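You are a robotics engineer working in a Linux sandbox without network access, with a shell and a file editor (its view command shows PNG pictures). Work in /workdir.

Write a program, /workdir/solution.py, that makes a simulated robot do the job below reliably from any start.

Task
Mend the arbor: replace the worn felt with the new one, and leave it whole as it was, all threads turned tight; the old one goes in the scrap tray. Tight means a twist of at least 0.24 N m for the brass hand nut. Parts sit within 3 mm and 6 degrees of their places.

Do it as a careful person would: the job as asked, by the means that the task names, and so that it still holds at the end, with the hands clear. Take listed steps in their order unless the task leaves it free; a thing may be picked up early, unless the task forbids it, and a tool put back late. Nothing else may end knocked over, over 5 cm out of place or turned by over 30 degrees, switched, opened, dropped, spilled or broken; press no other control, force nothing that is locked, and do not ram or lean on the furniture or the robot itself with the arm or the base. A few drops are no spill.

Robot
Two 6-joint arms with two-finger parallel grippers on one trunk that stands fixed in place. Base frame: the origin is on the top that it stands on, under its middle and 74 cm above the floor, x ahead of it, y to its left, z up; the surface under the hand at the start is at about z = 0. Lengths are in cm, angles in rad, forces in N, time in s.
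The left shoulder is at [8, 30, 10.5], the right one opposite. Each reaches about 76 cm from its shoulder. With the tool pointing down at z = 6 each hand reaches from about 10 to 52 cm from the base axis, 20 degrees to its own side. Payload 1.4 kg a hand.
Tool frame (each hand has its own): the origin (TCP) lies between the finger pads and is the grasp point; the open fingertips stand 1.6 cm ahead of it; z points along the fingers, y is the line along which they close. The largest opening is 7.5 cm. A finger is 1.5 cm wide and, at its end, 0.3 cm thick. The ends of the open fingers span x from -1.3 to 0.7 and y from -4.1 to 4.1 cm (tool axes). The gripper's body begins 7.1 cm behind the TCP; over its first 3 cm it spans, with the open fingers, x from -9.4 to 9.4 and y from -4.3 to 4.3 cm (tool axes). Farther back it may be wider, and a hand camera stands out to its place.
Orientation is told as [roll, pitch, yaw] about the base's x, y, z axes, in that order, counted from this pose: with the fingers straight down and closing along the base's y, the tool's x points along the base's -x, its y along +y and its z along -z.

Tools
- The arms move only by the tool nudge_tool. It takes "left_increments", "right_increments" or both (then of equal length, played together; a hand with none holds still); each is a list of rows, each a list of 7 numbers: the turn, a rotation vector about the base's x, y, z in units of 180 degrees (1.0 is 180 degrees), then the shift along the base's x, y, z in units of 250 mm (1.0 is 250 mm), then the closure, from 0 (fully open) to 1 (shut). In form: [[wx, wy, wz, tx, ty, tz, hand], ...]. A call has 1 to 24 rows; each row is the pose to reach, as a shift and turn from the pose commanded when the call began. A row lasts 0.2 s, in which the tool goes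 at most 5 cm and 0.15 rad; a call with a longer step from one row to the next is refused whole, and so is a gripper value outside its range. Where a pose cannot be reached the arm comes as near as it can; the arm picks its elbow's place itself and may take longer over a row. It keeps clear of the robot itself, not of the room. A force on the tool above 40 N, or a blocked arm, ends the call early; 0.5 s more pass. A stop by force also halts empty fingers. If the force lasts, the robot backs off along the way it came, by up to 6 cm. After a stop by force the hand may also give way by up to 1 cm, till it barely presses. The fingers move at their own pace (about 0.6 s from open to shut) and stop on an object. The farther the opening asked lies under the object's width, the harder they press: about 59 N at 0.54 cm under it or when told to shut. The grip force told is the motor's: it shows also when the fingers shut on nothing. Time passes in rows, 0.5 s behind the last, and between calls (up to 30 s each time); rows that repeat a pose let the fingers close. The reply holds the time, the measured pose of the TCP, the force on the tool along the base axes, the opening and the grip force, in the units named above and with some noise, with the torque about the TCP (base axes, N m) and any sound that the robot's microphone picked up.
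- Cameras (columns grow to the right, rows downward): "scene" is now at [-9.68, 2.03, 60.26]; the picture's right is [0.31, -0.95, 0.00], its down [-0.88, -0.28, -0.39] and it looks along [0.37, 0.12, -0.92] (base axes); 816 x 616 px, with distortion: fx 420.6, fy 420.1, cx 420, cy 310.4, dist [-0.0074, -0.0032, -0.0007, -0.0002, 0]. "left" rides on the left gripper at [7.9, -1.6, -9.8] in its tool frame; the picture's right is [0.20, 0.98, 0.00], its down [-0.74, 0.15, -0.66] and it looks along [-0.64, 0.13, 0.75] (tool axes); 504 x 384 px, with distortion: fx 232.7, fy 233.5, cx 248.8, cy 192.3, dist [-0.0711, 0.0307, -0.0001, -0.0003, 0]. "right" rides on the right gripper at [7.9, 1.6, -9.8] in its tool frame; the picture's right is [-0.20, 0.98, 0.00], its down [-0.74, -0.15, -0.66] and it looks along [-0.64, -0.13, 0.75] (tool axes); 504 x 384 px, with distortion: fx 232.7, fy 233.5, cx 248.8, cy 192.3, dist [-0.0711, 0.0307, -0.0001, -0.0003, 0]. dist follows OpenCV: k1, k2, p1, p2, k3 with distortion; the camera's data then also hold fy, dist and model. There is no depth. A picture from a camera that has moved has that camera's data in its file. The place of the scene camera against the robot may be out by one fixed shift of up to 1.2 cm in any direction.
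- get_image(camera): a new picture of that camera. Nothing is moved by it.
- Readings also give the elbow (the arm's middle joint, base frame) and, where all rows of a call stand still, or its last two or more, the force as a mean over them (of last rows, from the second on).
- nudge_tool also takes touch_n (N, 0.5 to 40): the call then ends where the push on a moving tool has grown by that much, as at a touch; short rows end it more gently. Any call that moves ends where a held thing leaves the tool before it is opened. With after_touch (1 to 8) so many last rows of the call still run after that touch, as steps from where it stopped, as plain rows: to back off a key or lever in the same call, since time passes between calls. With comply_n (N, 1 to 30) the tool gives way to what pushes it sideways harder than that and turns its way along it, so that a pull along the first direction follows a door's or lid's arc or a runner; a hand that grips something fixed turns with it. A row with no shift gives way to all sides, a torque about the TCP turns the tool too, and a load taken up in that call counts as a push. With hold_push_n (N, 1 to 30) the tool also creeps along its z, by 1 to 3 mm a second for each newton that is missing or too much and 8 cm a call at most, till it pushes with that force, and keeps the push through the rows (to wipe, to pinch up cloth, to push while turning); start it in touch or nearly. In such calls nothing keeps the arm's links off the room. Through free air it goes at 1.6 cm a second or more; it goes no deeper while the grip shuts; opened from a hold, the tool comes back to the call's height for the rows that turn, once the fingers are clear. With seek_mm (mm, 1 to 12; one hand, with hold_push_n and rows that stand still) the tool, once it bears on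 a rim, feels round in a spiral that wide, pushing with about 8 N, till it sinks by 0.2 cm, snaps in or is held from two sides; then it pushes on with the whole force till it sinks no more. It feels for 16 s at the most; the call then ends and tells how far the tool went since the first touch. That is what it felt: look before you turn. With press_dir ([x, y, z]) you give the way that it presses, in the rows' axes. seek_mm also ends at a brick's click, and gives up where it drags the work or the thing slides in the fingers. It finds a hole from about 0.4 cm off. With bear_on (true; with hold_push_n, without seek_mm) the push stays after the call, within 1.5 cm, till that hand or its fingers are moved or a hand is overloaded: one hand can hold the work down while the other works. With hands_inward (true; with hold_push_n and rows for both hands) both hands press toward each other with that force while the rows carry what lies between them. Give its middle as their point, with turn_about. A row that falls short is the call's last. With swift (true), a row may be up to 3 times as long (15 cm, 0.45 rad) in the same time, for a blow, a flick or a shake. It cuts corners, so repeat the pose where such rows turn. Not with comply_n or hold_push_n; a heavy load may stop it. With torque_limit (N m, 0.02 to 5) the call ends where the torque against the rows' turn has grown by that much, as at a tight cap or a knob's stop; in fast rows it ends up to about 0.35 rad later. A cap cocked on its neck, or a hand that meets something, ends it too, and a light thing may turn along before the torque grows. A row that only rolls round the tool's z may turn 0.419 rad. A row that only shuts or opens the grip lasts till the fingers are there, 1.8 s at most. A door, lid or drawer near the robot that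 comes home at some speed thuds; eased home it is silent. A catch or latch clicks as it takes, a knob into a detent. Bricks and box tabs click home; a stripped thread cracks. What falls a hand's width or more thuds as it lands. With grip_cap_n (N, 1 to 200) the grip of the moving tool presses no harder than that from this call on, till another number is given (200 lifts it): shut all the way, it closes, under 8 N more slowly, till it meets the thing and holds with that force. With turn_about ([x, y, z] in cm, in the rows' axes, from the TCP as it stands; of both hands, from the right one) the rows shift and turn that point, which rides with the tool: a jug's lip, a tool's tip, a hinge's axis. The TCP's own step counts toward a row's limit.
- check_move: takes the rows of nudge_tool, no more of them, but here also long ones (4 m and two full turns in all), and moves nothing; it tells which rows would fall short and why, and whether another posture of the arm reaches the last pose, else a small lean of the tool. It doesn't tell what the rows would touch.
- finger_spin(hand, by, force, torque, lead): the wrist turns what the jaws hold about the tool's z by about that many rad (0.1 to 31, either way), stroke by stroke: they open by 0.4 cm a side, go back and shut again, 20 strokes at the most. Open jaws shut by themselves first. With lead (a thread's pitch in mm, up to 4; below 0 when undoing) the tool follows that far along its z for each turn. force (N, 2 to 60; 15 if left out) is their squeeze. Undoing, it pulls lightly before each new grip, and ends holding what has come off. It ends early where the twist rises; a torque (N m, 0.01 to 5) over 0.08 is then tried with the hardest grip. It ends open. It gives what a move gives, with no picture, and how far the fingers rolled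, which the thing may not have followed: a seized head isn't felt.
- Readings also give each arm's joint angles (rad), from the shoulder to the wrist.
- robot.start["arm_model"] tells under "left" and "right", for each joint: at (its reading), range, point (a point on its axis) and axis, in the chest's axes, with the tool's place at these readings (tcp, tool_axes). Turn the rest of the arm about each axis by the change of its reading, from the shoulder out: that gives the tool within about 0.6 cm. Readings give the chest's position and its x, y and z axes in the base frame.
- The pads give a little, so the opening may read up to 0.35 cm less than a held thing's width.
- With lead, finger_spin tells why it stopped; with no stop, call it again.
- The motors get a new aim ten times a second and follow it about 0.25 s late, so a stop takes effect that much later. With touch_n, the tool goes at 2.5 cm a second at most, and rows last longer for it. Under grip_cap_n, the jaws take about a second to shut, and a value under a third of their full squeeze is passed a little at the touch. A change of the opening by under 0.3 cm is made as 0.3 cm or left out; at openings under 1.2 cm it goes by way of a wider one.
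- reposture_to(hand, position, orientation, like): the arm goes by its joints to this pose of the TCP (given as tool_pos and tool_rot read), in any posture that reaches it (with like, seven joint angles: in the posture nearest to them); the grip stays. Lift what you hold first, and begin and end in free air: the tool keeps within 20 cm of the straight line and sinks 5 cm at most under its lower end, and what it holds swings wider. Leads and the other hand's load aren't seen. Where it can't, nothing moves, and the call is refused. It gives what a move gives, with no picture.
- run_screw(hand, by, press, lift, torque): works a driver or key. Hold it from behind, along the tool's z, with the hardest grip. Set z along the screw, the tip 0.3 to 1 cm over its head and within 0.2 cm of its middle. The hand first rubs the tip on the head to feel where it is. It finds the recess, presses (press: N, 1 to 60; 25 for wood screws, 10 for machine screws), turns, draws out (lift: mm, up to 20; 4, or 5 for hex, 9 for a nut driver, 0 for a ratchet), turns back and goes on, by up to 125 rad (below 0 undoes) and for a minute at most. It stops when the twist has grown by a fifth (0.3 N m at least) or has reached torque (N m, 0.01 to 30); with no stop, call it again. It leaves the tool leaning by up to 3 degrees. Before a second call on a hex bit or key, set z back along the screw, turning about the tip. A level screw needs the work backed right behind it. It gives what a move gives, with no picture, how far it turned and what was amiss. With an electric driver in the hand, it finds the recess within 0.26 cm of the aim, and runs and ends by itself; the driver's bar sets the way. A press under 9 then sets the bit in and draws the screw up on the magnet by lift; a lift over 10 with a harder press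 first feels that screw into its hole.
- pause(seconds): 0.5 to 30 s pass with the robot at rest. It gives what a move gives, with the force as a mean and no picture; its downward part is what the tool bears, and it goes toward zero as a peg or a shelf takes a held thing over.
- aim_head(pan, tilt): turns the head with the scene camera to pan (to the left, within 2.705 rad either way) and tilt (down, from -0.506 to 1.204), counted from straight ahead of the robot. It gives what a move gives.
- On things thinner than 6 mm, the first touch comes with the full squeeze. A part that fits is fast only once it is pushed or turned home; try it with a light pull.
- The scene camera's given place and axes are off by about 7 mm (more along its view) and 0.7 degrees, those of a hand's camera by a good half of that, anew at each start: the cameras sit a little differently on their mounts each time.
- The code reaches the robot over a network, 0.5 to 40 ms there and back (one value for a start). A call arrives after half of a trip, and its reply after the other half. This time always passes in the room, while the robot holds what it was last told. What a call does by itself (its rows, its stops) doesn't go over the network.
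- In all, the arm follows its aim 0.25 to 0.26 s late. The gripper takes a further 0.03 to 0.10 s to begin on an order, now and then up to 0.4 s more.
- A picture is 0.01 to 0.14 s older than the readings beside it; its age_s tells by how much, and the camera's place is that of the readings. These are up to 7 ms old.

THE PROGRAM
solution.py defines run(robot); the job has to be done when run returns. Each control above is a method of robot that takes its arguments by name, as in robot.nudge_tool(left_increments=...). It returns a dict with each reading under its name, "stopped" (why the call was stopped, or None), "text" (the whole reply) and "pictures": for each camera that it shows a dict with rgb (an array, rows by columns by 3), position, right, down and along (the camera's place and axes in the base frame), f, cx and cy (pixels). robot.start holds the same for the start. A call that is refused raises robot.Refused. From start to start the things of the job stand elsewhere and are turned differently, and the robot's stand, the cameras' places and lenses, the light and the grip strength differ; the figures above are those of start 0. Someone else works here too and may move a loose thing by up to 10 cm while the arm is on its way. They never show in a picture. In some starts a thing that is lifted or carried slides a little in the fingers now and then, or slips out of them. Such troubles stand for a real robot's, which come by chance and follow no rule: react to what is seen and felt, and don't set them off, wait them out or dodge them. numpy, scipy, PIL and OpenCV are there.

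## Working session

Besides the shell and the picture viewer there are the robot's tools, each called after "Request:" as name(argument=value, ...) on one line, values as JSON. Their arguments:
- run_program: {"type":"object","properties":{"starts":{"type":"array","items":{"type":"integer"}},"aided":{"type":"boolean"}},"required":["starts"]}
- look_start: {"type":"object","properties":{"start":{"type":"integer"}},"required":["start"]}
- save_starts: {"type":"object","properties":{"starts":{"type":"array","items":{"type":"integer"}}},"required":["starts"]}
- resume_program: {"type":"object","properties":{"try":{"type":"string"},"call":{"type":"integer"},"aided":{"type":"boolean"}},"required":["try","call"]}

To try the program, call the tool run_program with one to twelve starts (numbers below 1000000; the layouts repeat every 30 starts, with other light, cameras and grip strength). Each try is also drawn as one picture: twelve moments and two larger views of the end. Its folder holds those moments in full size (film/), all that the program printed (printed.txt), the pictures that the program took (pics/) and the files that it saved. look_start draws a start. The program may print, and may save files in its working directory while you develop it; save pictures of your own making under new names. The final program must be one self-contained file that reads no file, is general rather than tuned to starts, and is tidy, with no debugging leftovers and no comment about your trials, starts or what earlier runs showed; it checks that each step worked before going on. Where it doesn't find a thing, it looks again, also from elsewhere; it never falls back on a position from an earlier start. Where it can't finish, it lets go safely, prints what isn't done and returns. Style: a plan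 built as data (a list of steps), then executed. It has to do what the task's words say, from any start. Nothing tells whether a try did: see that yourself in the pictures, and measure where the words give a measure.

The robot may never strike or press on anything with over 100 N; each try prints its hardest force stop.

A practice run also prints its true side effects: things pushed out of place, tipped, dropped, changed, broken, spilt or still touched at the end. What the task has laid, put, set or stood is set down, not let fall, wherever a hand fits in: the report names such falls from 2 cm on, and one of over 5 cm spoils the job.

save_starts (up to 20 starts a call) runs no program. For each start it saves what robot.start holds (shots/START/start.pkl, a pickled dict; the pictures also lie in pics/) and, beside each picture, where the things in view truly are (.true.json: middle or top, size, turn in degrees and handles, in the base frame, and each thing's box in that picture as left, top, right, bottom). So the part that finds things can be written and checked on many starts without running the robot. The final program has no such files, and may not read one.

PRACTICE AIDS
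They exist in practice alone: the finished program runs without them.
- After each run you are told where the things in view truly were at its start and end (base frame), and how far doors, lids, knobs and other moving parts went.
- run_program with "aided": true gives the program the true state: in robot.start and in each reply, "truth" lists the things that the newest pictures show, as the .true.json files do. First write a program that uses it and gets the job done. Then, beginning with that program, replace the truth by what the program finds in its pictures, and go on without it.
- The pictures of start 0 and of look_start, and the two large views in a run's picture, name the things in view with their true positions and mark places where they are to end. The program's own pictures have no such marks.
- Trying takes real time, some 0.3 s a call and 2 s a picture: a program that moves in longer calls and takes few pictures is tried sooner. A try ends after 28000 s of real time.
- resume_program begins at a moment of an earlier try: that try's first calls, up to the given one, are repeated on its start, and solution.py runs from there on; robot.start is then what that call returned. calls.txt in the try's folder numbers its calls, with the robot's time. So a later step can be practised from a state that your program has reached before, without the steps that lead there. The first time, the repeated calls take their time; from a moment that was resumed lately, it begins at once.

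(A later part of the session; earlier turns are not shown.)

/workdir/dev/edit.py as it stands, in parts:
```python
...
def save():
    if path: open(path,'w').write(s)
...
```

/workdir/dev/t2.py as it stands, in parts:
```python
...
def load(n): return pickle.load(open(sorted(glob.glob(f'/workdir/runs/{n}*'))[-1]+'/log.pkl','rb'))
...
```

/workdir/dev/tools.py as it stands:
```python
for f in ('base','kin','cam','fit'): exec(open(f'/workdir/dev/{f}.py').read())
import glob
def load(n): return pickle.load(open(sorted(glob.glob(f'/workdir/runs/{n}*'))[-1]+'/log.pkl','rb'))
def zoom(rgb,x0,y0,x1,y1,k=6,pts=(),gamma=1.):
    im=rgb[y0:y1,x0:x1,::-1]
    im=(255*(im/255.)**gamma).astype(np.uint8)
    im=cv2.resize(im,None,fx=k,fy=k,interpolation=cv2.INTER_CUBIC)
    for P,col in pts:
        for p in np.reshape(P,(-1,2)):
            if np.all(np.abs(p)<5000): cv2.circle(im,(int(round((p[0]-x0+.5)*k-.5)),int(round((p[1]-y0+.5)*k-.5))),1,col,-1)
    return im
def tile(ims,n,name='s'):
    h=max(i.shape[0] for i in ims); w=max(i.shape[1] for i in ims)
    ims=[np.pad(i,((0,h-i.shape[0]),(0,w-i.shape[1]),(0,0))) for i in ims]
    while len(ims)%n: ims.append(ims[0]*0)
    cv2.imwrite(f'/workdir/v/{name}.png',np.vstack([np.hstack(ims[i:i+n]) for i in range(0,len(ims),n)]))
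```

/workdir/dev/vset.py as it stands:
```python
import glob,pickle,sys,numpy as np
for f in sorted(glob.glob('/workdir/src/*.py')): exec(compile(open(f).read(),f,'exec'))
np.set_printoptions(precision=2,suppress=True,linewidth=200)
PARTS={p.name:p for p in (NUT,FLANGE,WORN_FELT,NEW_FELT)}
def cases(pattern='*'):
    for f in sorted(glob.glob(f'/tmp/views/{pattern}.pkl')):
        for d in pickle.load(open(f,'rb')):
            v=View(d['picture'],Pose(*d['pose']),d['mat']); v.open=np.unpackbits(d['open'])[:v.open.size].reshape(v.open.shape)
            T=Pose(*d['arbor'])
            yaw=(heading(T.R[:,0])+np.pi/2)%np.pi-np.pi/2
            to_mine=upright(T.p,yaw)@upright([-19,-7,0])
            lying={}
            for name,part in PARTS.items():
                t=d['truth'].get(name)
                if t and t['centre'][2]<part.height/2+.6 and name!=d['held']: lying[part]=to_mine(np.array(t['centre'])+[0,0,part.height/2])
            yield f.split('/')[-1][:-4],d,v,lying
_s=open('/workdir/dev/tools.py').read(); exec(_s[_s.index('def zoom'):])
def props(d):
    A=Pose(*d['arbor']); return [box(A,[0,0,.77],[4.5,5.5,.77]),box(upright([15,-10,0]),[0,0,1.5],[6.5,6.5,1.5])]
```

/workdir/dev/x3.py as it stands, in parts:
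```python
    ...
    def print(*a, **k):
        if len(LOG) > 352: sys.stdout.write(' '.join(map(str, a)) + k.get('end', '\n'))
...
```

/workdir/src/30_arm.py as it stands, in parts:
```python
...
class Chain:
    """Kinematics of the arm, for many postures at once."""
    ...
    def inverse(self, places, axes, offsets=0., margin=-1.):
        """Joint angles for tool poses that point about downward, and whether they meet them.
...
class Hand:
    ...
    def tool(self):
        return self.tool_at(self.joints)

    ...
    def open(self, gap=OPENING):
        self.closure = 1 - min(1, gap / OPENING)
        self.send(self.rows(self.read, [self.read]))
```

Request:
run_program(starts=[3,8,10,13,17,18,19,21,23,24,25,26], aided=true)

```text
start 3: the program ran to its end; ended at 785 s after 476 calls; force stops 0; side effects: none; picture: runs/049_start3/film.png
truly, at the start (base frame, cm): new felt middle [13.0, 14.7, 1.3], turned 17.0 degrees; steel flange middle [19.0, 7.0, 11.5], turned -90.0 degrees; brass hand nut middle [19.0, 7.0, 12.9], turned -90.0 degrees; worn felt middle [19.0, 7.0, 9.7], turned -90.0 degrees; tray top [15.0, -10.0, 0.4], turned -90.0 degrees; gauge holder middle [23.0, 50.0, 2.4], turned -90.0 degrees; black clamp knob middle [9.0, 45.0, 1.1], turned 90.0 degrees; leaflet middle [45.7, 3.1, 13.3], turned -90.0 degrees; blue gauge arm middle [10.4, 53.0, 1.2], turned -86.0 degrees; scrap tray middle [15.0, -10.0, 1.5], turned -90.0 degrees; leaflet middle [41.9, 68.0, 13.3], turned -90.0 degrees; granite gauge stand middle [18.0, 68.0, 9.1], turned -90.0 degrees
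truly, at the end (base frame, cm): new felt middle [19.0, 7.0, 9.6], turned 87.0 degrees; steel flange middle [19.0, 7.0, 11.4], turned -82.0 degrees; brass hand nut middle [19.0, 7.0, 12.9], turned 11.0 degrees; worn felt middle [15.1, -9.7, 1.7], turned -107.0 degrees; tray top [15.0, -10.0, 0.4], turned -90.0 degrees; gauge holder middle [23.0, 50.0, 2.4], turned -90.0 degrees; leaflet middle [46.2, 3.0, 13.3], turned -91.0 degrees; black clamp knob middle [9.0, 45.0, 1.1], turned 90.0 degrees; scrap tray middle [15.0, -10.0, 1.5], turned -90.0 degrees; blue gauge arm middle [10.4, 53.0, 1.2], turned -86.0 degrees; leaflet middle [41.9, 68.0, 13.3], turned -90.0 degrees
put the new felt on the spindle: the new felt lies slanted in the fingers
screw the nut down: the part slipped out of the fingers
screw the nut down: the brass hand nut lies slanted in the fingers
screw the nut down: the part slipped out of the fingers
screw the nut down: the brass hand nut lies slanted in the fingers
screw the nut down: the brass hand nut lies slanted in the fingers
screw the nut down: the brass hand nut lies slanted in the fingers
The arbor is mended.
undo -0.53 2 nut 11.0 11.0 twists 3
calls 477 real 803 cpu 44 troubles ['TROUBLE in travel the part slipped out of the fingers []', 'TROUBLE in come_above the part slipped out of the fingers []']

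start 8: the program ran to its end; ended at 603 s after 347 calls; force stops 0; side effects: none; picture: runs/049_start8/film.png
truly, at the start (base frame, cm): new felt middle [11.8, 13.5, 1.3], turned -159.0 degrees; steel flange middle [19.0, 7.0, 11.5], turned -90.0 degrees; brass hand nut middle [19.0, 7.0, 12.9], turned -90.0 degrees; worn felt middle [19.0, 7.0, 9.7], turned -90.0 degrees; tray top [15.0, -10.0, 0.4], turned -90.0 degrees; dial gauge middle [23.0, 50.0, 6.2], turned -90.0 degrees; gauge holder middle [23.0, 50.0, 2.4], turned -90.0 degrees; black clamp knob middle [9.0, 45.0, 1.1], turned 90.0 degrees; blue gauge arm middle [10.4, 53.0, 1.2], turned -86.0 degrees; leaflet middle [41.9, 68.0, 13.3], turned -90.0 degrees; scrap tray middle [15.0, -10.0, 1.5], turned -90.0 degrees; leaflet middle [41.5, 5.6, 13.3], turned -82.0 degrees; granite gauge stand middle [18.0, 68.0, 9.1], turned -90.0 degrees
truly, at the end (base frame, cm): new felt middle [19.0, 7.0, 9.6], turned -57.0 degrees; steel flange middle [19.0, 7.0, 11.4], turned -79.0 degrees; brass hand nut middle [19.0, 7.0, 12.9], turned 161.0 degrees; worn felt middle [15.0, -10.3, 1.7], turned -130.0 degrees; tray top [15.0, -10.0, 0.4], turned -90.0 degrees; leaflet middle [41.5, 5.6, 13.3], turned -82.0 degrees; dial gauge middle [23.0, 50.0, 6.2], turned -90.0 degrees; black clamp knob middle [9.0, 45.0, 1.1], turned 90.0 degrees; gauge holder middle [23.0, 50.0, 2.4], turned -90.0 degrees; scrap tray middle [15.0, -10.0, 1.5], turned -90.0 degrees; blue gauge arm middle [10.4, 53.0, 1.2], turned -86.0 degrees
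The arbor is mended.
undo -0.52 3 nut 161.0 161.0 twists 3
calls 348 real 651 cpu 22 troubles []

start 10: the program ran to its end; ended at 648 s after 375 calls; force stops 0; side effects: none; picture: runs/049_start10/film.png
truly, at the start (base frame, cm): new felt middle [22.2, 28.3, 1.3], turned -115.0 degrees; steel flange middle [19.0, 7.0, 11.5], turned -90.0 degrees; brass hand nut middle [19.0, 7.0, 12.9], turned -90.0 degrees; worn felt middle [19.0, 7.0, 9.7], turned -90.0 degrees; tray top [15.0, -10.0, 0.4], turned -90.0 degrees; dial gauge middle [23.0, 50.0, 6.2], turned -90.0 degrees; gauge holder middle [23.0, 50.0, 2.4], turned -90.0 degrees; leaflet middle [38.7, 0.5, 13.3], turned -89.0 degrees; scrap tray middle [15.0, -10.0, 1.5], turned -90.0 degrees; black clamp knob middle [9.0, 45.0, 1.1], turned 90.0 degrees; leaflet middle [41.9, 68.0, 13.3], turned -90.0 degrees; blue gauge arm middle [10.4, 53.0, 1.2], turned -86.0 degrees; granite gauge stand middle [18.0, 68.0, 9.1], turned -90.0 degrees
truly, at the end (base frame, cm): new felt middle [19.0, 7.0, 9.6], turned 162.0 degrees; steel flange middle [19.0, 7.0, 11.4], turned 75.0 degrees; brass hand nut middle [19.0, 7.0, 12.9], turned -169.0 degrees; worn felt middle [14.9, -10.4, 1.7], turned -112.0 degrees; tray top [15.0, -10.0, 0.4], turned -90.0 degrees; leaflet middle [38.7, 0.5, 13.3], turned -89.0 degrees; dial gauge middle [23.0, 50.0, 6.2], turned -90.0 degrees; black clamp knob middle [9.0, 45.0, 1.1], turned 90.0 degrees; gauge holder middle [23.0, 50.0, 2.4], turned -90.0 degrees; scrap tray middle [15.0, -10.0, 1.5], turned -90.0 degrees; blue gauge arm middle [10.4, 53.0, 1.2], turned -86.0 degrees
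put the flange back: the part slipped out of the fingers
The arbor is mended.
undo -0.59 3 nut -169.0 -169.0 twists 3
calls 376 real 672 cpu 26 troubles ['TROUBLE in pick_up the part slipped out of the fingers [(0.12, 76), (0.17, 101), (0.14, 10']

start 13: the program ran to its end; ended at 601 s after 349 calls; force stops 0; side effects: none; picture: runs/049_start13/film.png
truly, at the start (base frame, cm): new felt middle [10.9, 8.8, 1.3], turned 133.0 degrees; steel flange middle [19.0, 7.0, 11.5], turned -90.0 degrees; brass hand nut middle [19.0, 7.0, 12.9], turned -90.0 degrees; worn felt middle [19.0, 7.0, 9.7], turned -90.0 degrees; tray top [15.0, -10.0, 0.4], turned -90.0 degrees; gauge holder middle [23.0, 50.0, 2.4], turned -90.0 degrees; black clamp knob middle [9.0, 45.0, 1.1], turned 90.0 degrees; leaflet middle [40.4, 2.6, 13.3], turned -96.0 degrees; blue gauge arm middle [10.4, 53.0, 1.2], turned -86.0 degrees; scrap tray middle [15.0, -10.0, 1.5], turned -90.0 degrees; leaflet middle [41.9, 68.0, 13.3], turned -90.0 degrees
truly, at the end (base frame, cm): new felt middle [19.0, 7.0, 9.6], turned -140.0 degrees; steel flange middle [19.0, 7.0, 11.4], turned -90.0 degrees; brass hand nut middle [19.0, 7.0, 12.9], turned 162.0 degrees; worn felt middle [15.3, -10.1, 1.7], turned -130.0 degrees; tray top [15.0, -10.0, 0.4], turned -90.0 degrees; leaflet middle [40.4, 2.6, 13.3], turned -96.0 degrees; dial gauge middle [23.0, 50.0, 6.2], turned -90.0 degrees; gauge holder middle [23.0, 50.0, 2.4], turned -90.0 degrees; black clamp knob middle [9.0, 45.0, 1.1], turned 90.0 degrees; scrap tray middle [15.0, -10.0, 1.5], turned -90.0 degrees; blue gauge arm middle [10.4, 53.0, 1.2], turned -86.0 degrees
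The arbor is mended.
undo -0.52 3 nut 162.0 162.0 twists 3
calls 350 real 629 cpu 22 troubles []

start 17: the program ran to its end; ended at 426 s after 280 calls; force stops 0; side effects: pa nut is still touched; felt head leaflet is still touched; picture: runs/049_start17/film.png
truly, at the start (base frame, cm): new felt middle [22.9, 29.7, 1.3], turned 160.0 degrees; steel flange middle [19.0, 7.0, 11.5], turned -90.0 degrees; brass hand nut middle [19.0, 7.0, 12.9], turned -90.0 degrees; worn felt middle [19.0, 7.0, 9.7], turned -90.0 degrees; tray top [15.0, -10.0, 0.4], turned -90.0 degrees; dial gauge middle [23.0, 50.0, 6.2], turned -90.0 degrees; leaflet middle [37.7, -2.5, 13.3], turned -80.0 degrees; gauge holder middle [23.0, 50.0, 2.4], turned -90.0 degrees; scrap tray middle [15.0, -10.0, 1.5], turned -90.0 degrees; black clamp knob middle [9.0, 45.0, 1.1], turned 90.0 degrees; leaflet middle [41.9, 68.0, 13.3], turned -90.0 degrees; blue gauge arm middle [10.4, 53.0, 1.2], turned -86.0 degrees
truly, at the end (base frame, cm): new felt middle [19.0, 7.0, 9.7], turned 72.0 degrees; steel flange middle [19.0, 7.0, 11.5], turned -90.0 degrees; brass hand nut middle [15.0, 22.2, 6.0], turned -42.0 degrees; worn felt middle [15.1, -9.9, 1.7], turned -107.0 degrees; tray top [15.0, -10.0, 0.4], turned -90.0 degrees; black clamp knob middle [9.0, 45.0, 1.1], turned 90.0 degrees; leaflet middle [37.6, -8.2, 13.4], turned -76.0 degrees; dial gauge middle [23.0, 50.0, 6.2], turned -90.0 degrees; gauge holder middle [23.0, 50.0, 2.4], turned -90.0 degrees; blue gauge arm middle [10.4, 53.0, 1.2], turned -86.0 degrees; scrap tray middle [15.0, -10.0, 1.5], turned -90.0 degrees
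screw the nut down: the part slipped out of the fingers
screw the nut down: the brass hand nut lies slanted in the fingers
screw the nut down: there is no bare place on the mat
screw the nut down: the brass hand nut lies slanted in the fingers
screw the nut down: there is no bare place on the mat
screw the nut down: the brass hand nut lies slanted in the fingers
screw the nut down: there is no bare place on the mat
screw the nut down: the brass hand nut lies slanted in the fingers
screw the nut down: the arm was stopped (stopped in row 13 (left hand): the arm was blocked (forearm on something outside); the commanded pose is now the measured one)
screw the nut down: the brass hand nut lies slanted in the fingers
screw the nut down: the hand cannot get down there
screw the nut down: the brass hand nut lies slanted in the fingers
screw the nut down: the hand cannot get down there
screw the nut down: the brass hand nut lies slanted in the fingers
screw the nut down: the hand cannot get down there
Not done: screw the nut down; tighten the nut; take the hand away
calls 281 real 482 cpu 57 troubles ['TROUBLE in pick_up the part slipped out of the fingers [(0.6, 161), (0.91, 116), (0.42, 16', 'TROUBLE in recover there is no bare place on the mat [(1.0, 75), (0.99, 75), (0.99, 75)]', 'TROUBLE in recover there is no bare place on the mat [(1.0, 73), (0.93, 73), (0.93, 73)]', 'TROUBLE in recover there is no bare place on the mat [(0.97, 73), (0.96, 73), (0.96, 73)]', 'TROUBLE in come_above the arm was stopped (stopped in row 13 (left hand): the arm was bloc', 'TROUBLE in come_above the hand cannot get down there []']

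start 18: the program ran to its end; ended at 623 s after 352 calls; force stops 0; side effects: none; picture: runs/049_start18/film.png
truly, at the start (base frame, cm): new felt middle [17.6, 19.5, 1.3], turned 21.0 degrees; steel flange middle [19.0, 7.0, 11.5], turned -90.0 degrees; brass hand nut middle [19.0, 7.0, 12.9], turned -90.0 degrees; worn felt middle [19.0, 7.0, 9.7], turned -90.0 degrees; tray top [15.0, -10.0, 0.4], turned -90.0 degrees; leaflet middle [43.7, 18.0, 13.3], turned -76.0 degrees; gauge holder middle [23.0, 50.0, 2.4], turned -90.0 degrees; black clamp knob middle [9.0, 45.0, 1.1], turned 90.0 degrees; scrap tray middle [15.0, -10.0, 1.5], turned -90.0 degrees; blue gauge arm middle [10.4, 53.0, 1.2], turned -86.0 degrees; leaflet middle [41.9, 68.0, 13.3], turned -90.0 degrees; granite gauge stand middle [18.0, 68.0, 9.1], turned -90.0 degrees
truly, at the end (base frame, cm): new felt middle [19.0, 7.0, 9.6], turned -72.0 degrees; steel flange middle [19.0, 7.0, 11.4], turned -98.0 degrees; brass hand nut middle [19.0, 7.0, 12.9], turned 132.0 degrees; worn felt middle [15.1, -9.8, 1.7], turned -130.0 degrees; tray top [15.0, -10.0, 0.4], turned -90.0 degrees; leaflet middle [43.7, 18.0, 13.3], turned -76.0 degrees; dial gauge middle [23.0, 50.0, 6.2], turned -90.0 degrees; black clamp knob middle [9.0, 45.0, 1.1], turned 90.0 degrees; gauge holder middle [23.0, 50.0, 2.4], turned -90.0 degrees; scrap tray middle [15.0, -10.0, 1.5], turned -90.0 degrees; blue gauge arm middle [10.4, 53.0, 1.2], turned -86.0 degrees
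The arbor is mended.
undo -0.6 3 nut 132.0 132.0 twists 3
calls 353 real 703 cpu 21 troubles []

start 19: the program ran to its end; ended at 634 s after 351 calls; force stops 0; side effects: none; picture: runs/049_start19/film.png
truly, at the start (base frame, cm): new felt middle [2.6, 10.6, 1.3], turned -62.0 degrees; steel flange middle [19.0, 7.0, 11.5], turned -90.0 degrees; brass hand nut middle [19.0, 7.0, 12.9], turned -90.0 degrees; worn felt middle [19.0, 7.0, 9.7], turned -90.0 degrees; tray top [15.0, -10.0, 0.4], turned -90.0 degrees; dial gauge middle [23.0, 50.0, 6.2], turned -90.0 degrees; gauge holder middle [23.0, 50.0, 2.4], turned -90.0 degrees; leaflet middle [34.1, -0.9, 13.3], turned -88.0 degrees; scrap tray middle [15.0, -10.0, 1.5], turned -90.0 degrees; black clamp knob middle [9.0, 45.0, 1.1], turned 90.0 degrees; leaflet middle [41.9, 68.0, 13.3], turned -90.0 degrees; blue gauge arm middle [10.4, 53.0, 1.2], turned -86.0 degrees; granite gauge stand middle [18.0, 68.0, 9.1], turned -90.0 degrees
truly, at the end (base frame, cm): new felt middle [19.0, 7.0, 9.6], turned -133.0 degrees; steel flange middle [19.0, 7.0, 11.4], turned -90.0 degrees; brass hand nut middle [19.0, 7.0, 12.9], turned 161.0 degrees; worn felt middle [15.0, -9.8, 1.7], turned -129.0 degrees; tray top [15.0, -10.0, 0.4], turned -90.0 degrees; dial gauge middle [23.0, 50.0, 6.2], turned -90.0 degrees; gauge holder middle [23.0, 50.0, 2.4], turned -90.0 degrees; blue gauge arm middle [10.4, 53.0, 1.2], turned -86.0 degrees; leaflet middle [34.1, -0.9, 13.3], turned -88.0 degrees; scrap tray middle [15.0, -10.0, 1.5], turned -90.0 degrees; granite gauge stand middle [18.0, 68.0, 9.1], turned -90.0 degrees; leaflet middle [41.9, 68.0, 13.3], turned -90.0 degrees
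The arbor is mended.
undo -0.52 3 nut 161.0 161.0 twists 3
calls 352 real 674 cpu 22 troubles []

start 21: the program ran to its end; ended at 607 s after 351 calls; force stops 0; side effects: none; picture: runs/049_start21/film.png
truly, at the start (base frame, cm): new felt middle [8.8, 10.5, 1.3], turned 45.0 degrees; steel flange middle [19.0, 7.0, 11.5], turned -90.0 degrees; brass hand nut middle [19.0, 7.0, 12.9], turned -90.0 degrees; worn felt middle [19.0, 7.0, 9.7], turned -90.0 degrees; tray top [15.0, -10.0, 0.4], turned -90.0 degrees; dial gauge middle [23.0, 50.0, 6.2], turned -90.0 degrees; leaflet middle [39.0, 3.4, 13.3], turned -82.0 degrees; gauge holder middle [23.0, 50.0, 2.4], turned -90.0 degrees; scrap tray middle [15.0, -10.0, 1.5], turned -90.0 degrees; black clamp knob middle [9.0, 45.0, 1.1], turned 90.0 degrees; leaflet middle [41.9, 68.0, 13.3], turned -90.0 degrees; blue gauge arm middle [10.4, 53.0, 1.2], turned -86.0 degrees; granite gauge stand middle [18.0, 68.0, 9.1], turned -90.0 degrees
truly, at the end (base frame, cm): new felt middle [19.0, 7.0, 9.6], turned 118.0 degrees; steel flange middle [19.0, 7.0, 11.4], turned -84.0 degrees; brass hand nut middle [19.0, 7.0, 12.9], turned 165.0 degrees; worn felt middle [15.0, -10.4, 1.7], turned -107.0 degrees; tray top [15.0, -10.0, 0.4], turned -90.0 degrees; leaflet middle [39.0, 3.4, 13.3], turned -82.0 degrees; dial gauge middle [23.0, 50.0, 6.2], turned -90.0 degrees; black clamp knob middle [9.0, 45.0, 1.1], turned 90.0 degrees; gauge holder middle [23.0, 50.0, 2.4], turned -90.0 degrees; scrap tray middle [15.0, -10.0, 1.5], turned -90.0 degrees; blue gauge arm middle [10.4, 53.0, 1.2], turned -86.0 degrees
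The arbor is mended.
undo -0.56 3 nut 165.0 165.0 twists 3
calls 352 real 635 cpu 23 troubles []

start 23: the program ran to its end; ended at 628 s after 355 calls; force stops 0; side effects: none; picture: runs/049_start23/film.png
truly, at the start (base frame, cm): new felt middle [19.3, 20.7, 1.3], turned 142.0 degrees; steel flange middle [19.0, 7.0, 11.5], turned -90.0 degrees; brass hand nut middle [19.0, 7.0, 12.9], turned -90.0 degrees; worn felt middle [19.0, 7.0, 9.7], turned -90.0 degrees; tray top [15.0, -10.0, 0.4], turned -90.0 degrees; leaflet middle [45.1, 16.5, 13.3], turned -110.0 degrees; dial gauge middle [23.0, 50.0, 6.2], turned -90.0 degrees; gauge holder middle [23.0, 50.0, 2.4], turned -90.0 degrees; scrap tray middle [15.0, -10.0, 1.5], turned -90.0 degrees; black clamp knob middle [9.0, 45.0, 1.1], turned 90.0 degrees; leaflet middle [41.9, 68.0, 13.3], turned -90.0 degrees; blue gauge arm middle [10.4, 53.0, 1.2], turned -86.0 degrees
truly, at the end (base frame, cm): new felt middle [19.0, 7.0, 9.6], turned 89.0 degrees; steel flange middle [19.0, 7.0, 11.4], turned -89.0 degrees; brass hand nut middle [19.0, 7.0, 12.9], turned 161.0 degrees; worn felt middle [15.0, -10.0, 1.7], turned -107.0 degrees; tray top [15.0, -10.0, 0.4], turned -90.0 degrees; leaflet middle [45.1, 16.5, 13.3], turned -110.0 degrees; gauge holder middle [23.0, 50.0, 2.4], turned -90.0 degrees; black clamp knob middle [9.0, 45.0, 1.1], turned 90.0 degrees; scrap tray middle [15.0, -10.0, 1.5], turned -90.0 degrees; blue gauge arm middle [10.4, 53.0, 1.2], turned -86.0 degrees; leaflet middle [41.9, 68.0, 13.3], turned -90.0 degrees; granite gauge stand middle [18.0, 68.0, 9.1], turned -90.0 degrees
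The arbor is mended.
undo -0.57 3 nut 161.0 161.0 twists 3
calls 356 real 707 cpu 22 troubles []

start 24: the program ran to its end; ended at 612 s after 348 calls; force stops 0; side effects: none; picture: runs/049_start24/film.png
truly, at the start (base frame, cm): new felt middle [28.4, 18.0, 1.3], turned 111.0 degrees; steel flange middle [19.0, 7.0, 11.5], turned -90.0 degrees; brass hand nut middle [19.0, 7.0, 12.9], turned -90.0 degrees; worn felt middle [19.0, 7.0, 9.7], turned -90.0 degrees; tray top [15.0, -10.0, 0.4], turned -90.0 degrees; dial gauge middle [23.0, 50.0, 6.2], turned -90.0 degrees; gauge holder middle [23.0, 50.0, 2.4], turned -90.0 degrees; leaflet middle [44.2, -1.3, 13.3], turned -90.0 degrees; scrap tray middle [15.0, -10.0, 1.5], turned -90.0 degrees; black clamp knob middle [9.0, 45.0, 1.1], turned 90.0 degrees; leaflet middle [41.9, 68.0, 13.3], turned -90.0 degrees; blue gauge arm middle [10.4, 53.0, 1.2], turned -86.0 degrees; granite gauge stand middle [18.0, 68.0, 9.1], turned -90.0 degrees
truly, at the end (base frame, cm): new felt middle [19.0, 7.0, 9.6], turned 176.0 degrees; steel flange middle [19.0, 7.0, 11.4], turned -90.0 degrees; brass hand nut middle [19.0, 7.0, 12.9], turned 161.0 degrees; worn felt middle [15.5, -9.9, 1.7], turned -107.0 degrees; tray top [15.0, -10.0, 0.4], turned -90.0 degrees; leaflet middle [44.2, -1.3, 13.3], turned -90.0 degrees; dial gauge middle [23.0, 50.0, 6.2], turned -90.0 degrees; gauge holder middle [23.0, 50.0, 2.4], turned -90.0 degrees; black clamp knob middle [9.0, 45.0, 1.1], turned 90.0 degrees; scrap tray middle [15.0, -10.0, 1.5], turned -90.0 degrees; blue gauge arm middle [10.4, 53.0, 1.2], turned -86.0 degrees
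The arbor is mended.
undo -0.55 3 nut 161.0 161.0 twists 3
calls 349 real 634 cpu 22 troubles []

start 25: the program ran to its end; ended at 647 s after 366 calls; force stops 0; side effects: none; picture: runs/049_start25/film.png
truly, at the start (base frame, cm): new felt middle [16.8, 24.5, 1.3], turned -33.0 degrees; steel flange middle [19.0, 7.0, 11.5], turned -90.0 degrees; brass hand nut middle [19.0, 7.0, 12.9], turned -90.0 degrees; worn felt middle [19.0, 7.0, 9.7], turned -90.0 degrees; tray top [15.0, -10.0, 0.4], turned -90.0 degrees; dial gauge middle [23.0, 50.0, 6.2], turned -90.0 degrees; gauge holder middle [23.0, 50.0, 2.4], turned -90.0 degrees; scrap tray middle [15.0, -10.0, 1.5], turned -90.0 degrees; leaflet middle [35.6, -0.9, 13.3], turned -96.0 degrees; black clamp knob middle [9.0, 45.0, 1.1], turned 90.0 degrees; leaflet middle [41.9, 68.0, 13.3], turned -90.0 degrees; blue gauge arm middle [10.4, 53.0, 1.2], turned -86.0 degrees; granite gauge stand middle [18.0, 68.0, 9.1], turned -90.0 degrees
truly, at the end (base frame, cm): new felt middle [19.0, 7.0, 9.6], turned -106.0 degrees; steel flange middle [19.0, 7.0, 11.4], turned -72.0 degrees; brass hand nut middle [19.0, 7.0, 12.9], turned 164.0 degrees; worn felt middle [14.8, -9.9, 1.7], turned -108.0 degrees; tray top [15.0, -10.0, 0.4], turned -90.0 degrees; scrap tray middle [15.0, -10.0, 1.5], turned -90.0 degrees; leaflet middle [35.6, -0.9, 13.3], turned -96.0 degrees; gauge holder middle [23.0, 50.0, 2.4], turned -90.0 degrees; black clamp knob middle [9.0, 45.0, 1.1], turned 90.0 degrees; blue gauge arm middle [10.4, 53.0, 1.2], turned -86.0 degrees
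put the flange back: the steel flange is not where it should be
The arbor is mended.
undo -0.57 4 nut 164.0 164.0 twists 3
calls 367 real 701 cpu 27 troubles ['TROUBLE in steer the steel flange is not where it should be [(0.25, 53), (0.11, 116), (0.0']

start 26: the program ran to its end; ended at 628 s after 359 calls; force stops 0; side effects: none; picture: runs/049_start26/film.png
truly, at the start (base frame, cm): new felt middle [18.9, 23.4, 1.3], turned -143.0 degrees; steel flange middle [19.0, 7.0, 11.5], turned -90.0 degrees; brass hand nut middle [19.0, 7.0, 12.9], turned -90.0 degrees; worn felt middle [19.0, 7.0, 9.7], turned -90.0 degrees; tray top [15.0, -10.0, 0.4], turned -90.0 degrees; gauge holder middle [23.0, 50.0, 2.4], turned -90.0 degrees; leaflet middle [38.4, 3.8, 13.3], turned -99.0 degrees; black clamp knob middle [9.0, 45.0, 1.1], turned 90.0 degrees; blue gauge arm middle [10.4, 53.0, 1.2], turned -86.0 degrees; scrap tray middle [15.0, -10.0, 1.5], turned -90.0 degrees; leaflet middle [41.9, 68.0, 13.3], turned -90.0 degrees; granite gauge stand middle [18.0, 68.0, 9.1], turned -90.0 degrees
truly, at the end (base frame, cm): new felt middle [19.0, 7.0, 9.6], turned 151.0 degrees; steel flange middle [19.0, 7.0, 11.4], turned -84.0 degrees; brass hand nut middle [19.0, 7.0, 12.9], turned 164.0 degrees; worn felt middle [14.9, -10.0, 1.7], turned -107.0 degrees; tray top [15.0, -10.0, 0.4], turned -90.0 degrees; dial gauge middle [23.0, 50.0, 6.2], turned -90.0 degrees; leaflet middle [38.4, 3.8, 13.3], turned -99.0 degrees; gauge holder middle [23.0, 50.0, 2.4], turned -90.0 degrees; black clamp knob middle [9.0, 45.0, 1.1], turned 90.0 degrees; scrap tray middle [15.0, -10.0, 1.5], turned -90.0 degrees; blue gauge arm middle [10.4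, 53.0, 1.2], turned -86.0 degrees
The arbor is mended.
undo -0.62 4 nut 164.0 164.0 twists 3
calls 360 real 670 cpu 23 troubles []
```

```bash
cd /workdir; n=$(grep -n "TROUBLE" runs/049_start17/trace.txt | head -1 | cut -d: -f1); tail -n +$((n-4)) runs/049_start17/trace.txt | grep -v "pic left$\|sight\| arbor \[\|come_above = \|come_above array" | cut -c1-200 | head -120
```

```text
  find brass hand nut [16.79 20.04  1.21] axis[-0. -0.  1.] [(0.91, 116), (0.42, 160)] 2
  #191 t324 n1 d [-0.13 -0.03 -0.11] w0.00 -> [17.06 19.74  2.26] yaw-0.166 F [2.0, 1.1, -0.8] Mz -0.04 gap 5.31
   #192 t325 n1 d [0. 0. 0.] w0.00 -> [17.11 19.73  2.23] yaw-0.164 F [1.4, 0.2, 0.6] Mz -0.02 gap 3.51
  #193 t327 n6 d [-0.04  0.03  5.47] w0.00 -> [16.95 19.81  7.49] yaw-0.164 F [-0.4, 0.2, -1.1] Mz -0.01 gap 0.0 stopped in row 6 (left hand): the held thing left the tool; the commanded pose is now t
  TROUBLE in pick_up the part slipped out of the fingers [(0.6, 161), (0.91, 116), (0.42, 160)]
recover . brass hand nut
   #194 t328 n1 d [0. 0. 0.] w0.00 -> [16.97 19.82  7.48] yaw-0.162 F [-0.5, 0.1, 1.5] Mz 0.03 gap 4.96
  #195 t329 n1 d [0. 0. 0.] w0.00 -> [16.96 19.81  7.48] yaw-0.162 F [0.3, -0.2, -1.0] Mz -0.01 gap 7.45
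 #196 pic left [('brass', [17.4, 22.9, 1.8], 90)]
 find brass hand nut [17.   23.13  1.85] axis[0.24 0.97 0.  ] [(0.73, 131), (0.73, 131), (0.73, 131)] 78
pick_up brass hand nut
  #197 t331 n1 d [0. 0. 0.] w0.00 -> [16.97 19.81  7.48] yaw-0.162 F [-1.0, -0.3, 0.0] Mz 0.01 gap 5.34
 come_to_pick brass hand nut
    #199 t335 n14 d [0.4  3.02 0.24] w-1.63 -> [17.3  22.71  7.84] yaw-1.791 F [1.4, -2.9, 2.9] Mz 0.01 gap 5.34
 come_to_pick = ([17.03 23.28  2.69 -1.22  0.  ],1.45)
   find brass hand nut [17.06 23.31  2.02] axis[0.21 0.98 0.01] [(0.82, 133), (0.82, 133), (0.81, 133)] 20
   #201 t338 n12 d [ 0.25  0.22 -1.64] w-0.00 -> [17.64 23.04  6.04] yaw-1.798 F [0.1, 0.5, -0.9] Mz -0.03 gap 5.34
   find brass hand nut [17.01 23.37  2.05] axis[0.2  0.98 0.02] [(0.87, 126), (0.86, 126), (0.85, 131)] 20
   #203 t341 n11 d [-0.13 -0.08  0.17] w0.00 -> [17.44 22.98  6.21] yaw-1.796 F [0.4, -0.5, 0.2] Mz -0.01 gap 5.34
   find brass hand nut [17.03 23.33  2.01] axis[0.21 0.98 0.03] [(0.91, 127), (0.91, 127), (0.84, 129)] 20
  #205 t343 n6 d [ 0.13 -0.06 -3.15] w0.00 -> [17.63 22.9   3.25] yaw-1.796 F [-0.3, 0.5, 0.7] Mz 0.01 gap 5.34
  find brass hand nut [17.   23.22  1.84] axis[0.21 0.98 0.02] [(0.88, 116), (0.87, 117), (0.87, 117)] 20
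  #207 t344 n1 d [-0.1  -0.09 -0.35] w0.00 -> [17.57 22.77  2.85] yaw-1.796 F [1.2, 1.5, 1.2] Mz -0.02 gap 5.34
   #208 t346 n1 d [0. 0. 0.] w0.00 -> [17.51 22.85  2.84] yaw-1.791 F [-0.2, 0.7, -0.6] Mz 0.04 gap 3.51
  #209 t347 n5 d [-0.03  0.04  5.  ] w-0.00 -> [17.43 22.97  7.59] yaw-1.789 F [-0.4, -1.1, -1.2] Mz 0.09 gap 3.51
   #210 pic left [('brass', [17.2, 22.9, 6.5], 90)]
  grasp [0.38 0.01 0.89] tilt[57.3  0. ] [(0.9, 73), (0.92, 74)]
recover . brass hand nut
 come_over array 0.00 array
    #212 t354 n24 d [-0.2  -3.33  0.73] w2.33 -> [17.57 19.7   8.26] yaw0.583 F [-0.6, -1.2, 0.2] Mz 0.01 gap 3.51
    #213 t355 n3 d [ 0.28  0.27 -0.83] w0.23 -> [17.69 20.02  7.45] yaw0.808 F [3.5, -0.5, -1.0] Mz -0.04 gap 3.51
 come_over = [17. 20.  0.]
   #214 pic left [('brass', [17.9, 19.9, 6.6], 50)]
  grasp [0.33 0.02 0.98] tilt[57.3  0. ] [(0.95, 75), (0.95, 75)]
 come_over array 0.00 array
    #216 t357 n3 d [ 4.7   4.86 -0.03] w-0.35 -> [22.46 24.65  7.28] yaw0.455 F [2.5, 0.5, -1.9] Mz 0.12 gap 3.51
 come_over = [22. 25.  0.]
   #217 pic left [('brass', [22.7, 24.6, 6.4], 50)]
  grasp [0.33 0.03 0.97] tilt[57.3  0. ] [(0.91, 74), (0.92, 74)]
 come_over array 0.00 array
    #219 t360 n3 d [7.91 0.1  0.15] w0.13 -> [30.22 24.93  7.38] yaw0.555 F [-4.9, -0.6, -0.5] Mz -0.08 gap 3.51
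 come_over = [30. 25.  0.]
   #220 pic left [('brass', [30.5, 24.9, 6.5], 54)]
  grasp [0.32 0.03 0.99] tilt[57.3  0.1] [(1.0, 75), (1.0, 75)]
 come_over array 0.00 array
    check left hand would fall short: row 15, 16, 17, 18, 19, 20 (row 15: joint 6 at its end (1 is at the shoulder); short by 0.9 cm and 2.2
    check left hand would fall short: row 14, 15, 16, 17, 18, 19, 20 (row 14: joint 4, 6 at its end (1 is at the shoulder); short by 1.1 cm 
    #224 t368 n24 d [-27.48 -13.63   2.43] w-0.67 -> [ 2.76 11.3  10.05] yaw-0.108 F [1.0, 0.5, -0.5] Mz -0.01 gap 3.51
    #225 t370 n9 d [-0.88 -0.51 -2.25] w-0.09 -> [ 1.94 10.76  7.55] yaw-0.220 F [-1.0, 0.7, -0.8] Mz -0.02 gap 3.51
 come_over = [ 2. 11.  0.]
   #226 pic left [('brass', [2.1, 11.2, 6.3], 49)]
  grasp [0.31 0.03 1.  ] tilt[57.3  0.1] [(0.99, 75), (0.99, 75)]
  TROUBLE in recover there is no bare place on the mat [(1.0, 75), (0.99, 75), (0.99, 75)]
recover . brass hand nut
recover . brass hand nut
 come_over array 0.00 array
    check left hand would fall short: row 15 (row 15: the arm would meet the robot's body; short by 3.2 cm and 0.0 rad; no clear posture rea
    #229 t377 n23 d [12.38  6.14 -0.03] w0.76 -> [14.4  16.88  7.68] yaw0.544 F [-1.5, -0.6, 0.1] Mz -0.01 gap 3.45
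 come_over = [14. 17.  0.]
   #230 pic left [('brass', [14.6, 16.9, 6.7], 49)]
  grasp [0.36 0.03 1.  ] tilt[57.3  0.1] [(0.99, 74), (0.99, 73)]
 come_over array 0.00 array
    #232 t380 n8 d [11.91  4.98 -0.09] w0.63 -> [26.1  22.01  7.46] yaw1.181 F [-4.7, -2.8, -1.3] Mz 0.04 gap 3.45
 come_over = [26. 22.  0.]
   #233 pic left [('brass', [26.4, 21.9, 6.6], 48)]
  grasp [0.33 0.02 1.03] tilt[57.3  0.1] [(1.0, 73), (1.0, 73)]
 come_over array 0.00 array
    #235 t382 n2 d [-4.78 -1.14  0.08] w-0.16 -> [21.52 20.81  7.61] yaw1.016 F [2.9, 2.6, -0.7] Mz -0.01 gap 3.45
 come_over = [21. 21.  0.]
   #236 pic left [('brass', [21.9, 20.8, 6.7], 48)]
  grasp [0.33 0.02 1.02] tilt[57.3  0.1] [(1.0, 73), (1.0, 73)]
 come_over array 0.00 array
    #238 t385 n6 d [-5.14  4.07 -0.21] w-0.73 -> [16.53 24.72  7.36] yaw0.302 F [4.0, 0.6, -1.6] Mz 0.03 gap 3.45
 come_over = [16. 25.  0.]
   #239 pic left [('brass', [16.7, 24.7, 6.4], 50)]
  grasp [0.34 0.03 1.01] tilt[57.3  0.1] [(0.93, 73), (0.93, 73)]
  TROUBLE in recover there is no bare place on the mat [(1.0, 73), (0.93, 73), (0.93, 73)]
recover . brass hand nut
recover . brass hand nut
 come_over array 0.00 array
    #241 t389 n13 d [20.82 -2.04  0.28] w1.04 -> [36.91 22.84  7.61] yaw1.323 F [-2.6, 0.0, 0.0] Mz -0.03 gap 3.45
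 come_over = [37. 23.  0.]
   #242 pic left [('brass', [37.3, 22.9, 6.8], 48)]
  grasp [0.33 0.03 1.02] tilt[57.3  0.1] [(1.0, 73), (1.0, 73)]
 come_over array 0.00 array
    #244 t395 n19 d [-10.44   7.89  -0.27] w-1.31 -> [26.75 30.53  7.25] yaw0.025 F [-3.1, -0.7, -1.3] Mz 0.06 gap 3.45
 come_over = [26. 31.  0.]
   #245 pic left [('brass', [27.0, 30.4, 6.2], 58)]
  grasp [0.35 0.02 0.99] tilt[57.3  0.2] [(0.97, 73), (0.97, 73)]
 come_over array 0.00 array
    #247 t397 n3 d [-7.21  1.51  0.13] w0.10 -> [19.65 31.98  7.52] yaw0.120 F [-3.8, 0.2, -1.0] Mz -0.01 gap 3.45
 come_over = [19. 32.  0.]
   #248 pic left [('brass', [19.8, 31.8, 6.5], 50)]
  grasp [0.34 0.02 0.99] tilt[57.3  0.2] [(0.99, 73), (0.97, 73)]
 come_over array 0.00 array
    #250 t400 n9 d [ -9.49 -17.15   0.02] w0.14 -> [ 9.93 15.01  7.58] yaw0.241 F [1.9, 0.7, -0.8] Mz -0.07 gap 3.45
 come_over = [10. 15.  0.]
   #251 pic left [('brass', [10.1, 15.1, 6.4], 49)]
  grasp [0.34 0.03 1.01] tilt[57.3  0.2] [(0.96, 73), (0.96, 73)]
  TROUBLE in recover there is no bare place on the mat [(0.97, 73), (0.96, 73), (0.96, 73)]
recover . brass hand nut
recover . brass hand nut
 come_over array 0.00 array
    check left hand would fall short: row 12, 13, 14, 15, 16 (row 12: joint 4 at its end (1 is at the shoulder); short by 1.0 cm and 4.817 r
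    #254 t405 n8 d [10.35  2.87 -0.02] w0.60 -> [20.16 17.96  7.48] yaw0.841 F [-4.1, -1.8, -1.1] Mz -0.07 gap 3.42
 come_over = [20. 18.  0.]
   #255 pic left [('brass', [20.4, 17.9, 6.0], 51)]
  grasp [-0.15  0.03  1.54] tilt[57.3  0.2] [(0.93, 74), (0.87, 76)]
 come_over array 0.00 array
    check left hand would fall short: row 10, 11, 12, 13, 14, 15, 16 (row 10: joint 4 at its end (1 is at the shoulder); short by 0.6 cm and
    #258 t410 n13 d [-5.93  3.75  0.13] w-1.27 -> [14.92 22.34  7.46] yaw-0.321 F [0.3, 0.1, -0.4] Mz 0.05 gap 3.42 the left forearm leant on something, up to 13 N stops so far: 1 stopped in row 13 (l
    TROUBLE in come_above the arm was stopped (stopped in row 13 (left hand): the arm was blocked (forearm on something outside); the commanded pose is now the measured one) []
recover . brass hand nut
recover . brass hand nut
 come_over array 0.00 array
    check left hand would fall short: row 10, 11, 12, 13, 14 (row 10: the arm would meet the robot's body; short by 0.9 cm and 0.175 rad; an
    #261 t413 n1 d [-0.58 -0.55  0.14] w-0.10 -> [14.88 21.99  7.57] yaw-0.372 F [1.5, 8.5, 0.9] Mz 0.09 gap 3.42 the left forearm leant on something, up to 11 N stops so far: 1
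 come_over = [14. 22.  0.]
   #262 pic left [('brass', [15.0, 22.2, 6.0], 53)]
  grasp [-0.19  0.03  1.6 ] tilt[57.3  0.2] [(0.99, 74), (0.97, 75)]
```

View /workdir/runs/049_start17/film.png

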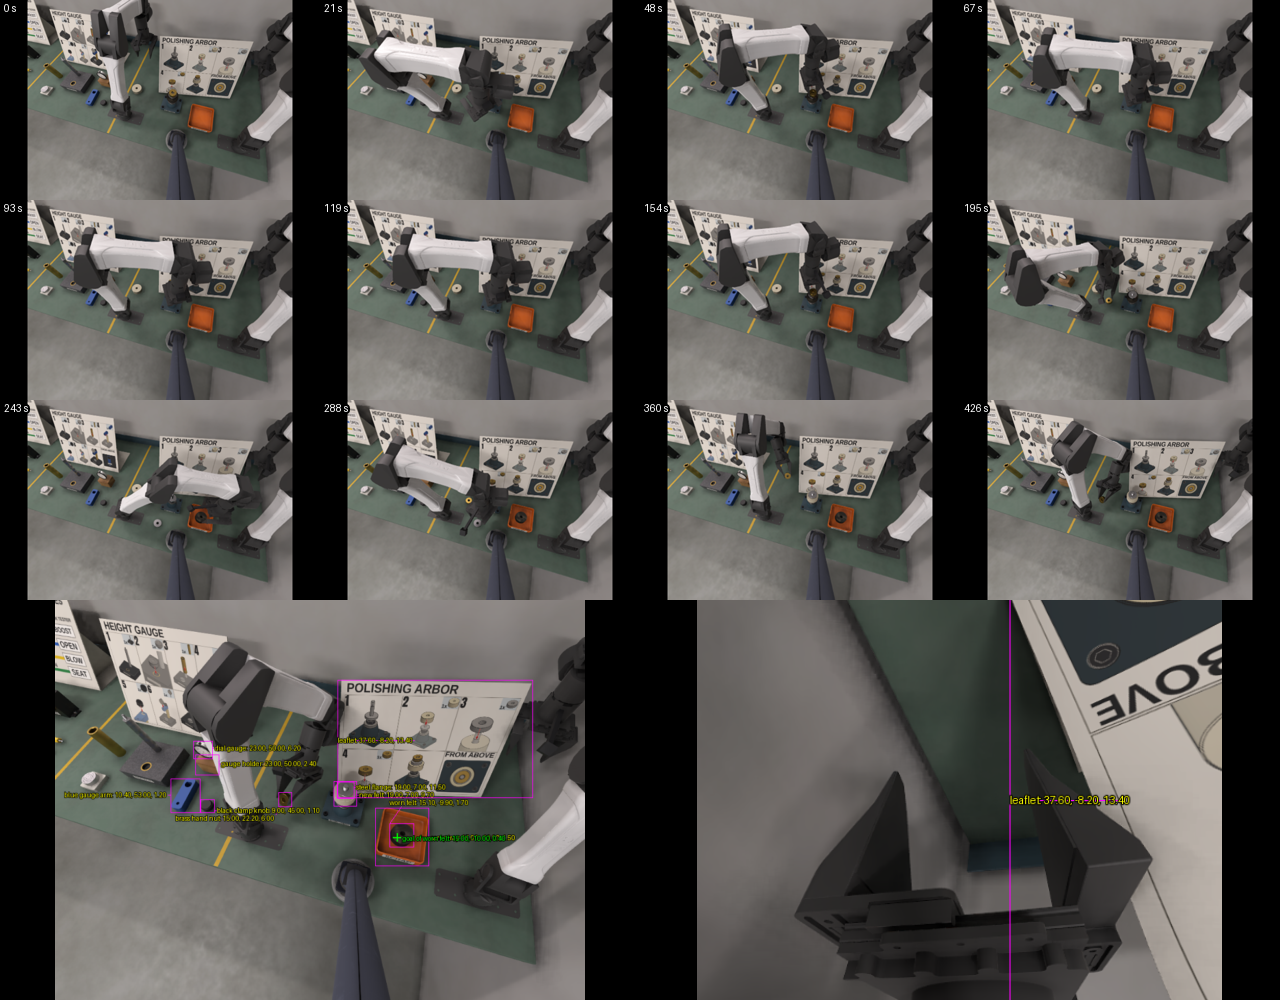

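```bash
cd /workdir; python3 - <<'EOF'
exec(open('/workdir/dev/vset.py').read())
L=pickle.load(open('runs/049_start17/log.pkl','rb'))
c=Chain(L[0][2]); print(c.points, c.axes, c.rest, c.low,c.high, c.tool.p, sep='\n'); print(c.tool.inverse(c.points))
from PIL import Image
ims=[L[i][2]['pictures']['left']['rgb'] for i in (210,214,217,233)]
Image.fromarray(np.vstack([np.hstack(ims[:2]),np.hstack(ims[2:])])).save('/tmp/a.png')
for i in (254,258,261): print(L[i][2]['left_joint angles'],L[i][2]['left_elbow'],L[i][2]['left_tool_pos'],L[i][2]['left_tool_rot'])
print([(i,t['centre']) for i,(n,kw,r) in enumerate(L) if i>205 and n=='get_image' for t in r.get('truth',[]) if 'leaf' in t['name'] and t['centre'][1]<50])
EOF
```

```text
[[ 6.01 30.    6.4 ]
 [ 8.01 29.98 10.49]
 [19.57 29.91 34.23]
 [44.7  29.74 36.32]
 [48.5  29.72 28.84]
 [44.48 29.73 25.39]]
[[ 0.    0.   -1.  ]
 [ 0.01  1.    0.  ]
 [ 0.01  1.    0.  ]
 [ 0.01  1.    0.  ]
 [ 1.   -0.01 -0.02]
 [ 0.02  0.    1.  ]]
[0.01 0.45 1.28 1.43 1.57 0.01]
[-2.58 -1.54  0.03 -1.54  0.03 -2.06]
[3.02 2.06 3.05 1.54 3.11 2.06]
[39.8  29.68 12.38]
[[ 33.66   0.32   6.68]
 [ 31.74   0.28   2.55]
 [ 20.68   0.12 -21.43]
 [ -4.4   -0.03 -24.04]
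 [ -8.36  -0.02 -16.64]
 [ -4.41   0.   -13.1 ]]
[0.056, 0.098, 0.0, 2.238, 1.258, 1.028, 0.778] [10.59, 29.69, 36.8] [20.16, 17.96, 7.48] [-0.03, 0.691, 0.841]
[0.489, 0.209, 0.0, 2.122, 1.461, 1.45, 0.133] [12.61, 26.49, 36.3] [14.92, 22.34, 7.46] [-0.019, 0.66, -0.321]
[0.529, 0.22, 0.0, 2.107, 1.47, 1.457, 0.124] [12.71, 26.08, 36.29] [14.88, 21.99, 7.57] [-0.017, 0.661, -0.372]
[(206, [37.7, -2.5, 13.3]), (210, [37.7, -2.5, 13.3]), (214, [37.7, -2.5, 13.3]), (217, [37.7, -2.5, 13.3]), (220, [37.7, -2.5, 13.3]), (226, [37.7, -2.5, 13.3]), (230, [37.7, -2.5, 13.3]), (233, [37.7, -2.5, 13.3]), (236, [37.7, -2.5, 13.3]), (239, [37.7, -2.5, 13.3]), (242, [37.7, -2.5, 13.3]), (245, [37.7, -2.5, 13.3]), (248, [37.7, -2.5, 13.3]), (251, [37.9, -2.9, 13.3]), (255, [38.1, -2.9, 13.3]), (262, [37.6, -8.2, 13.4])]
```

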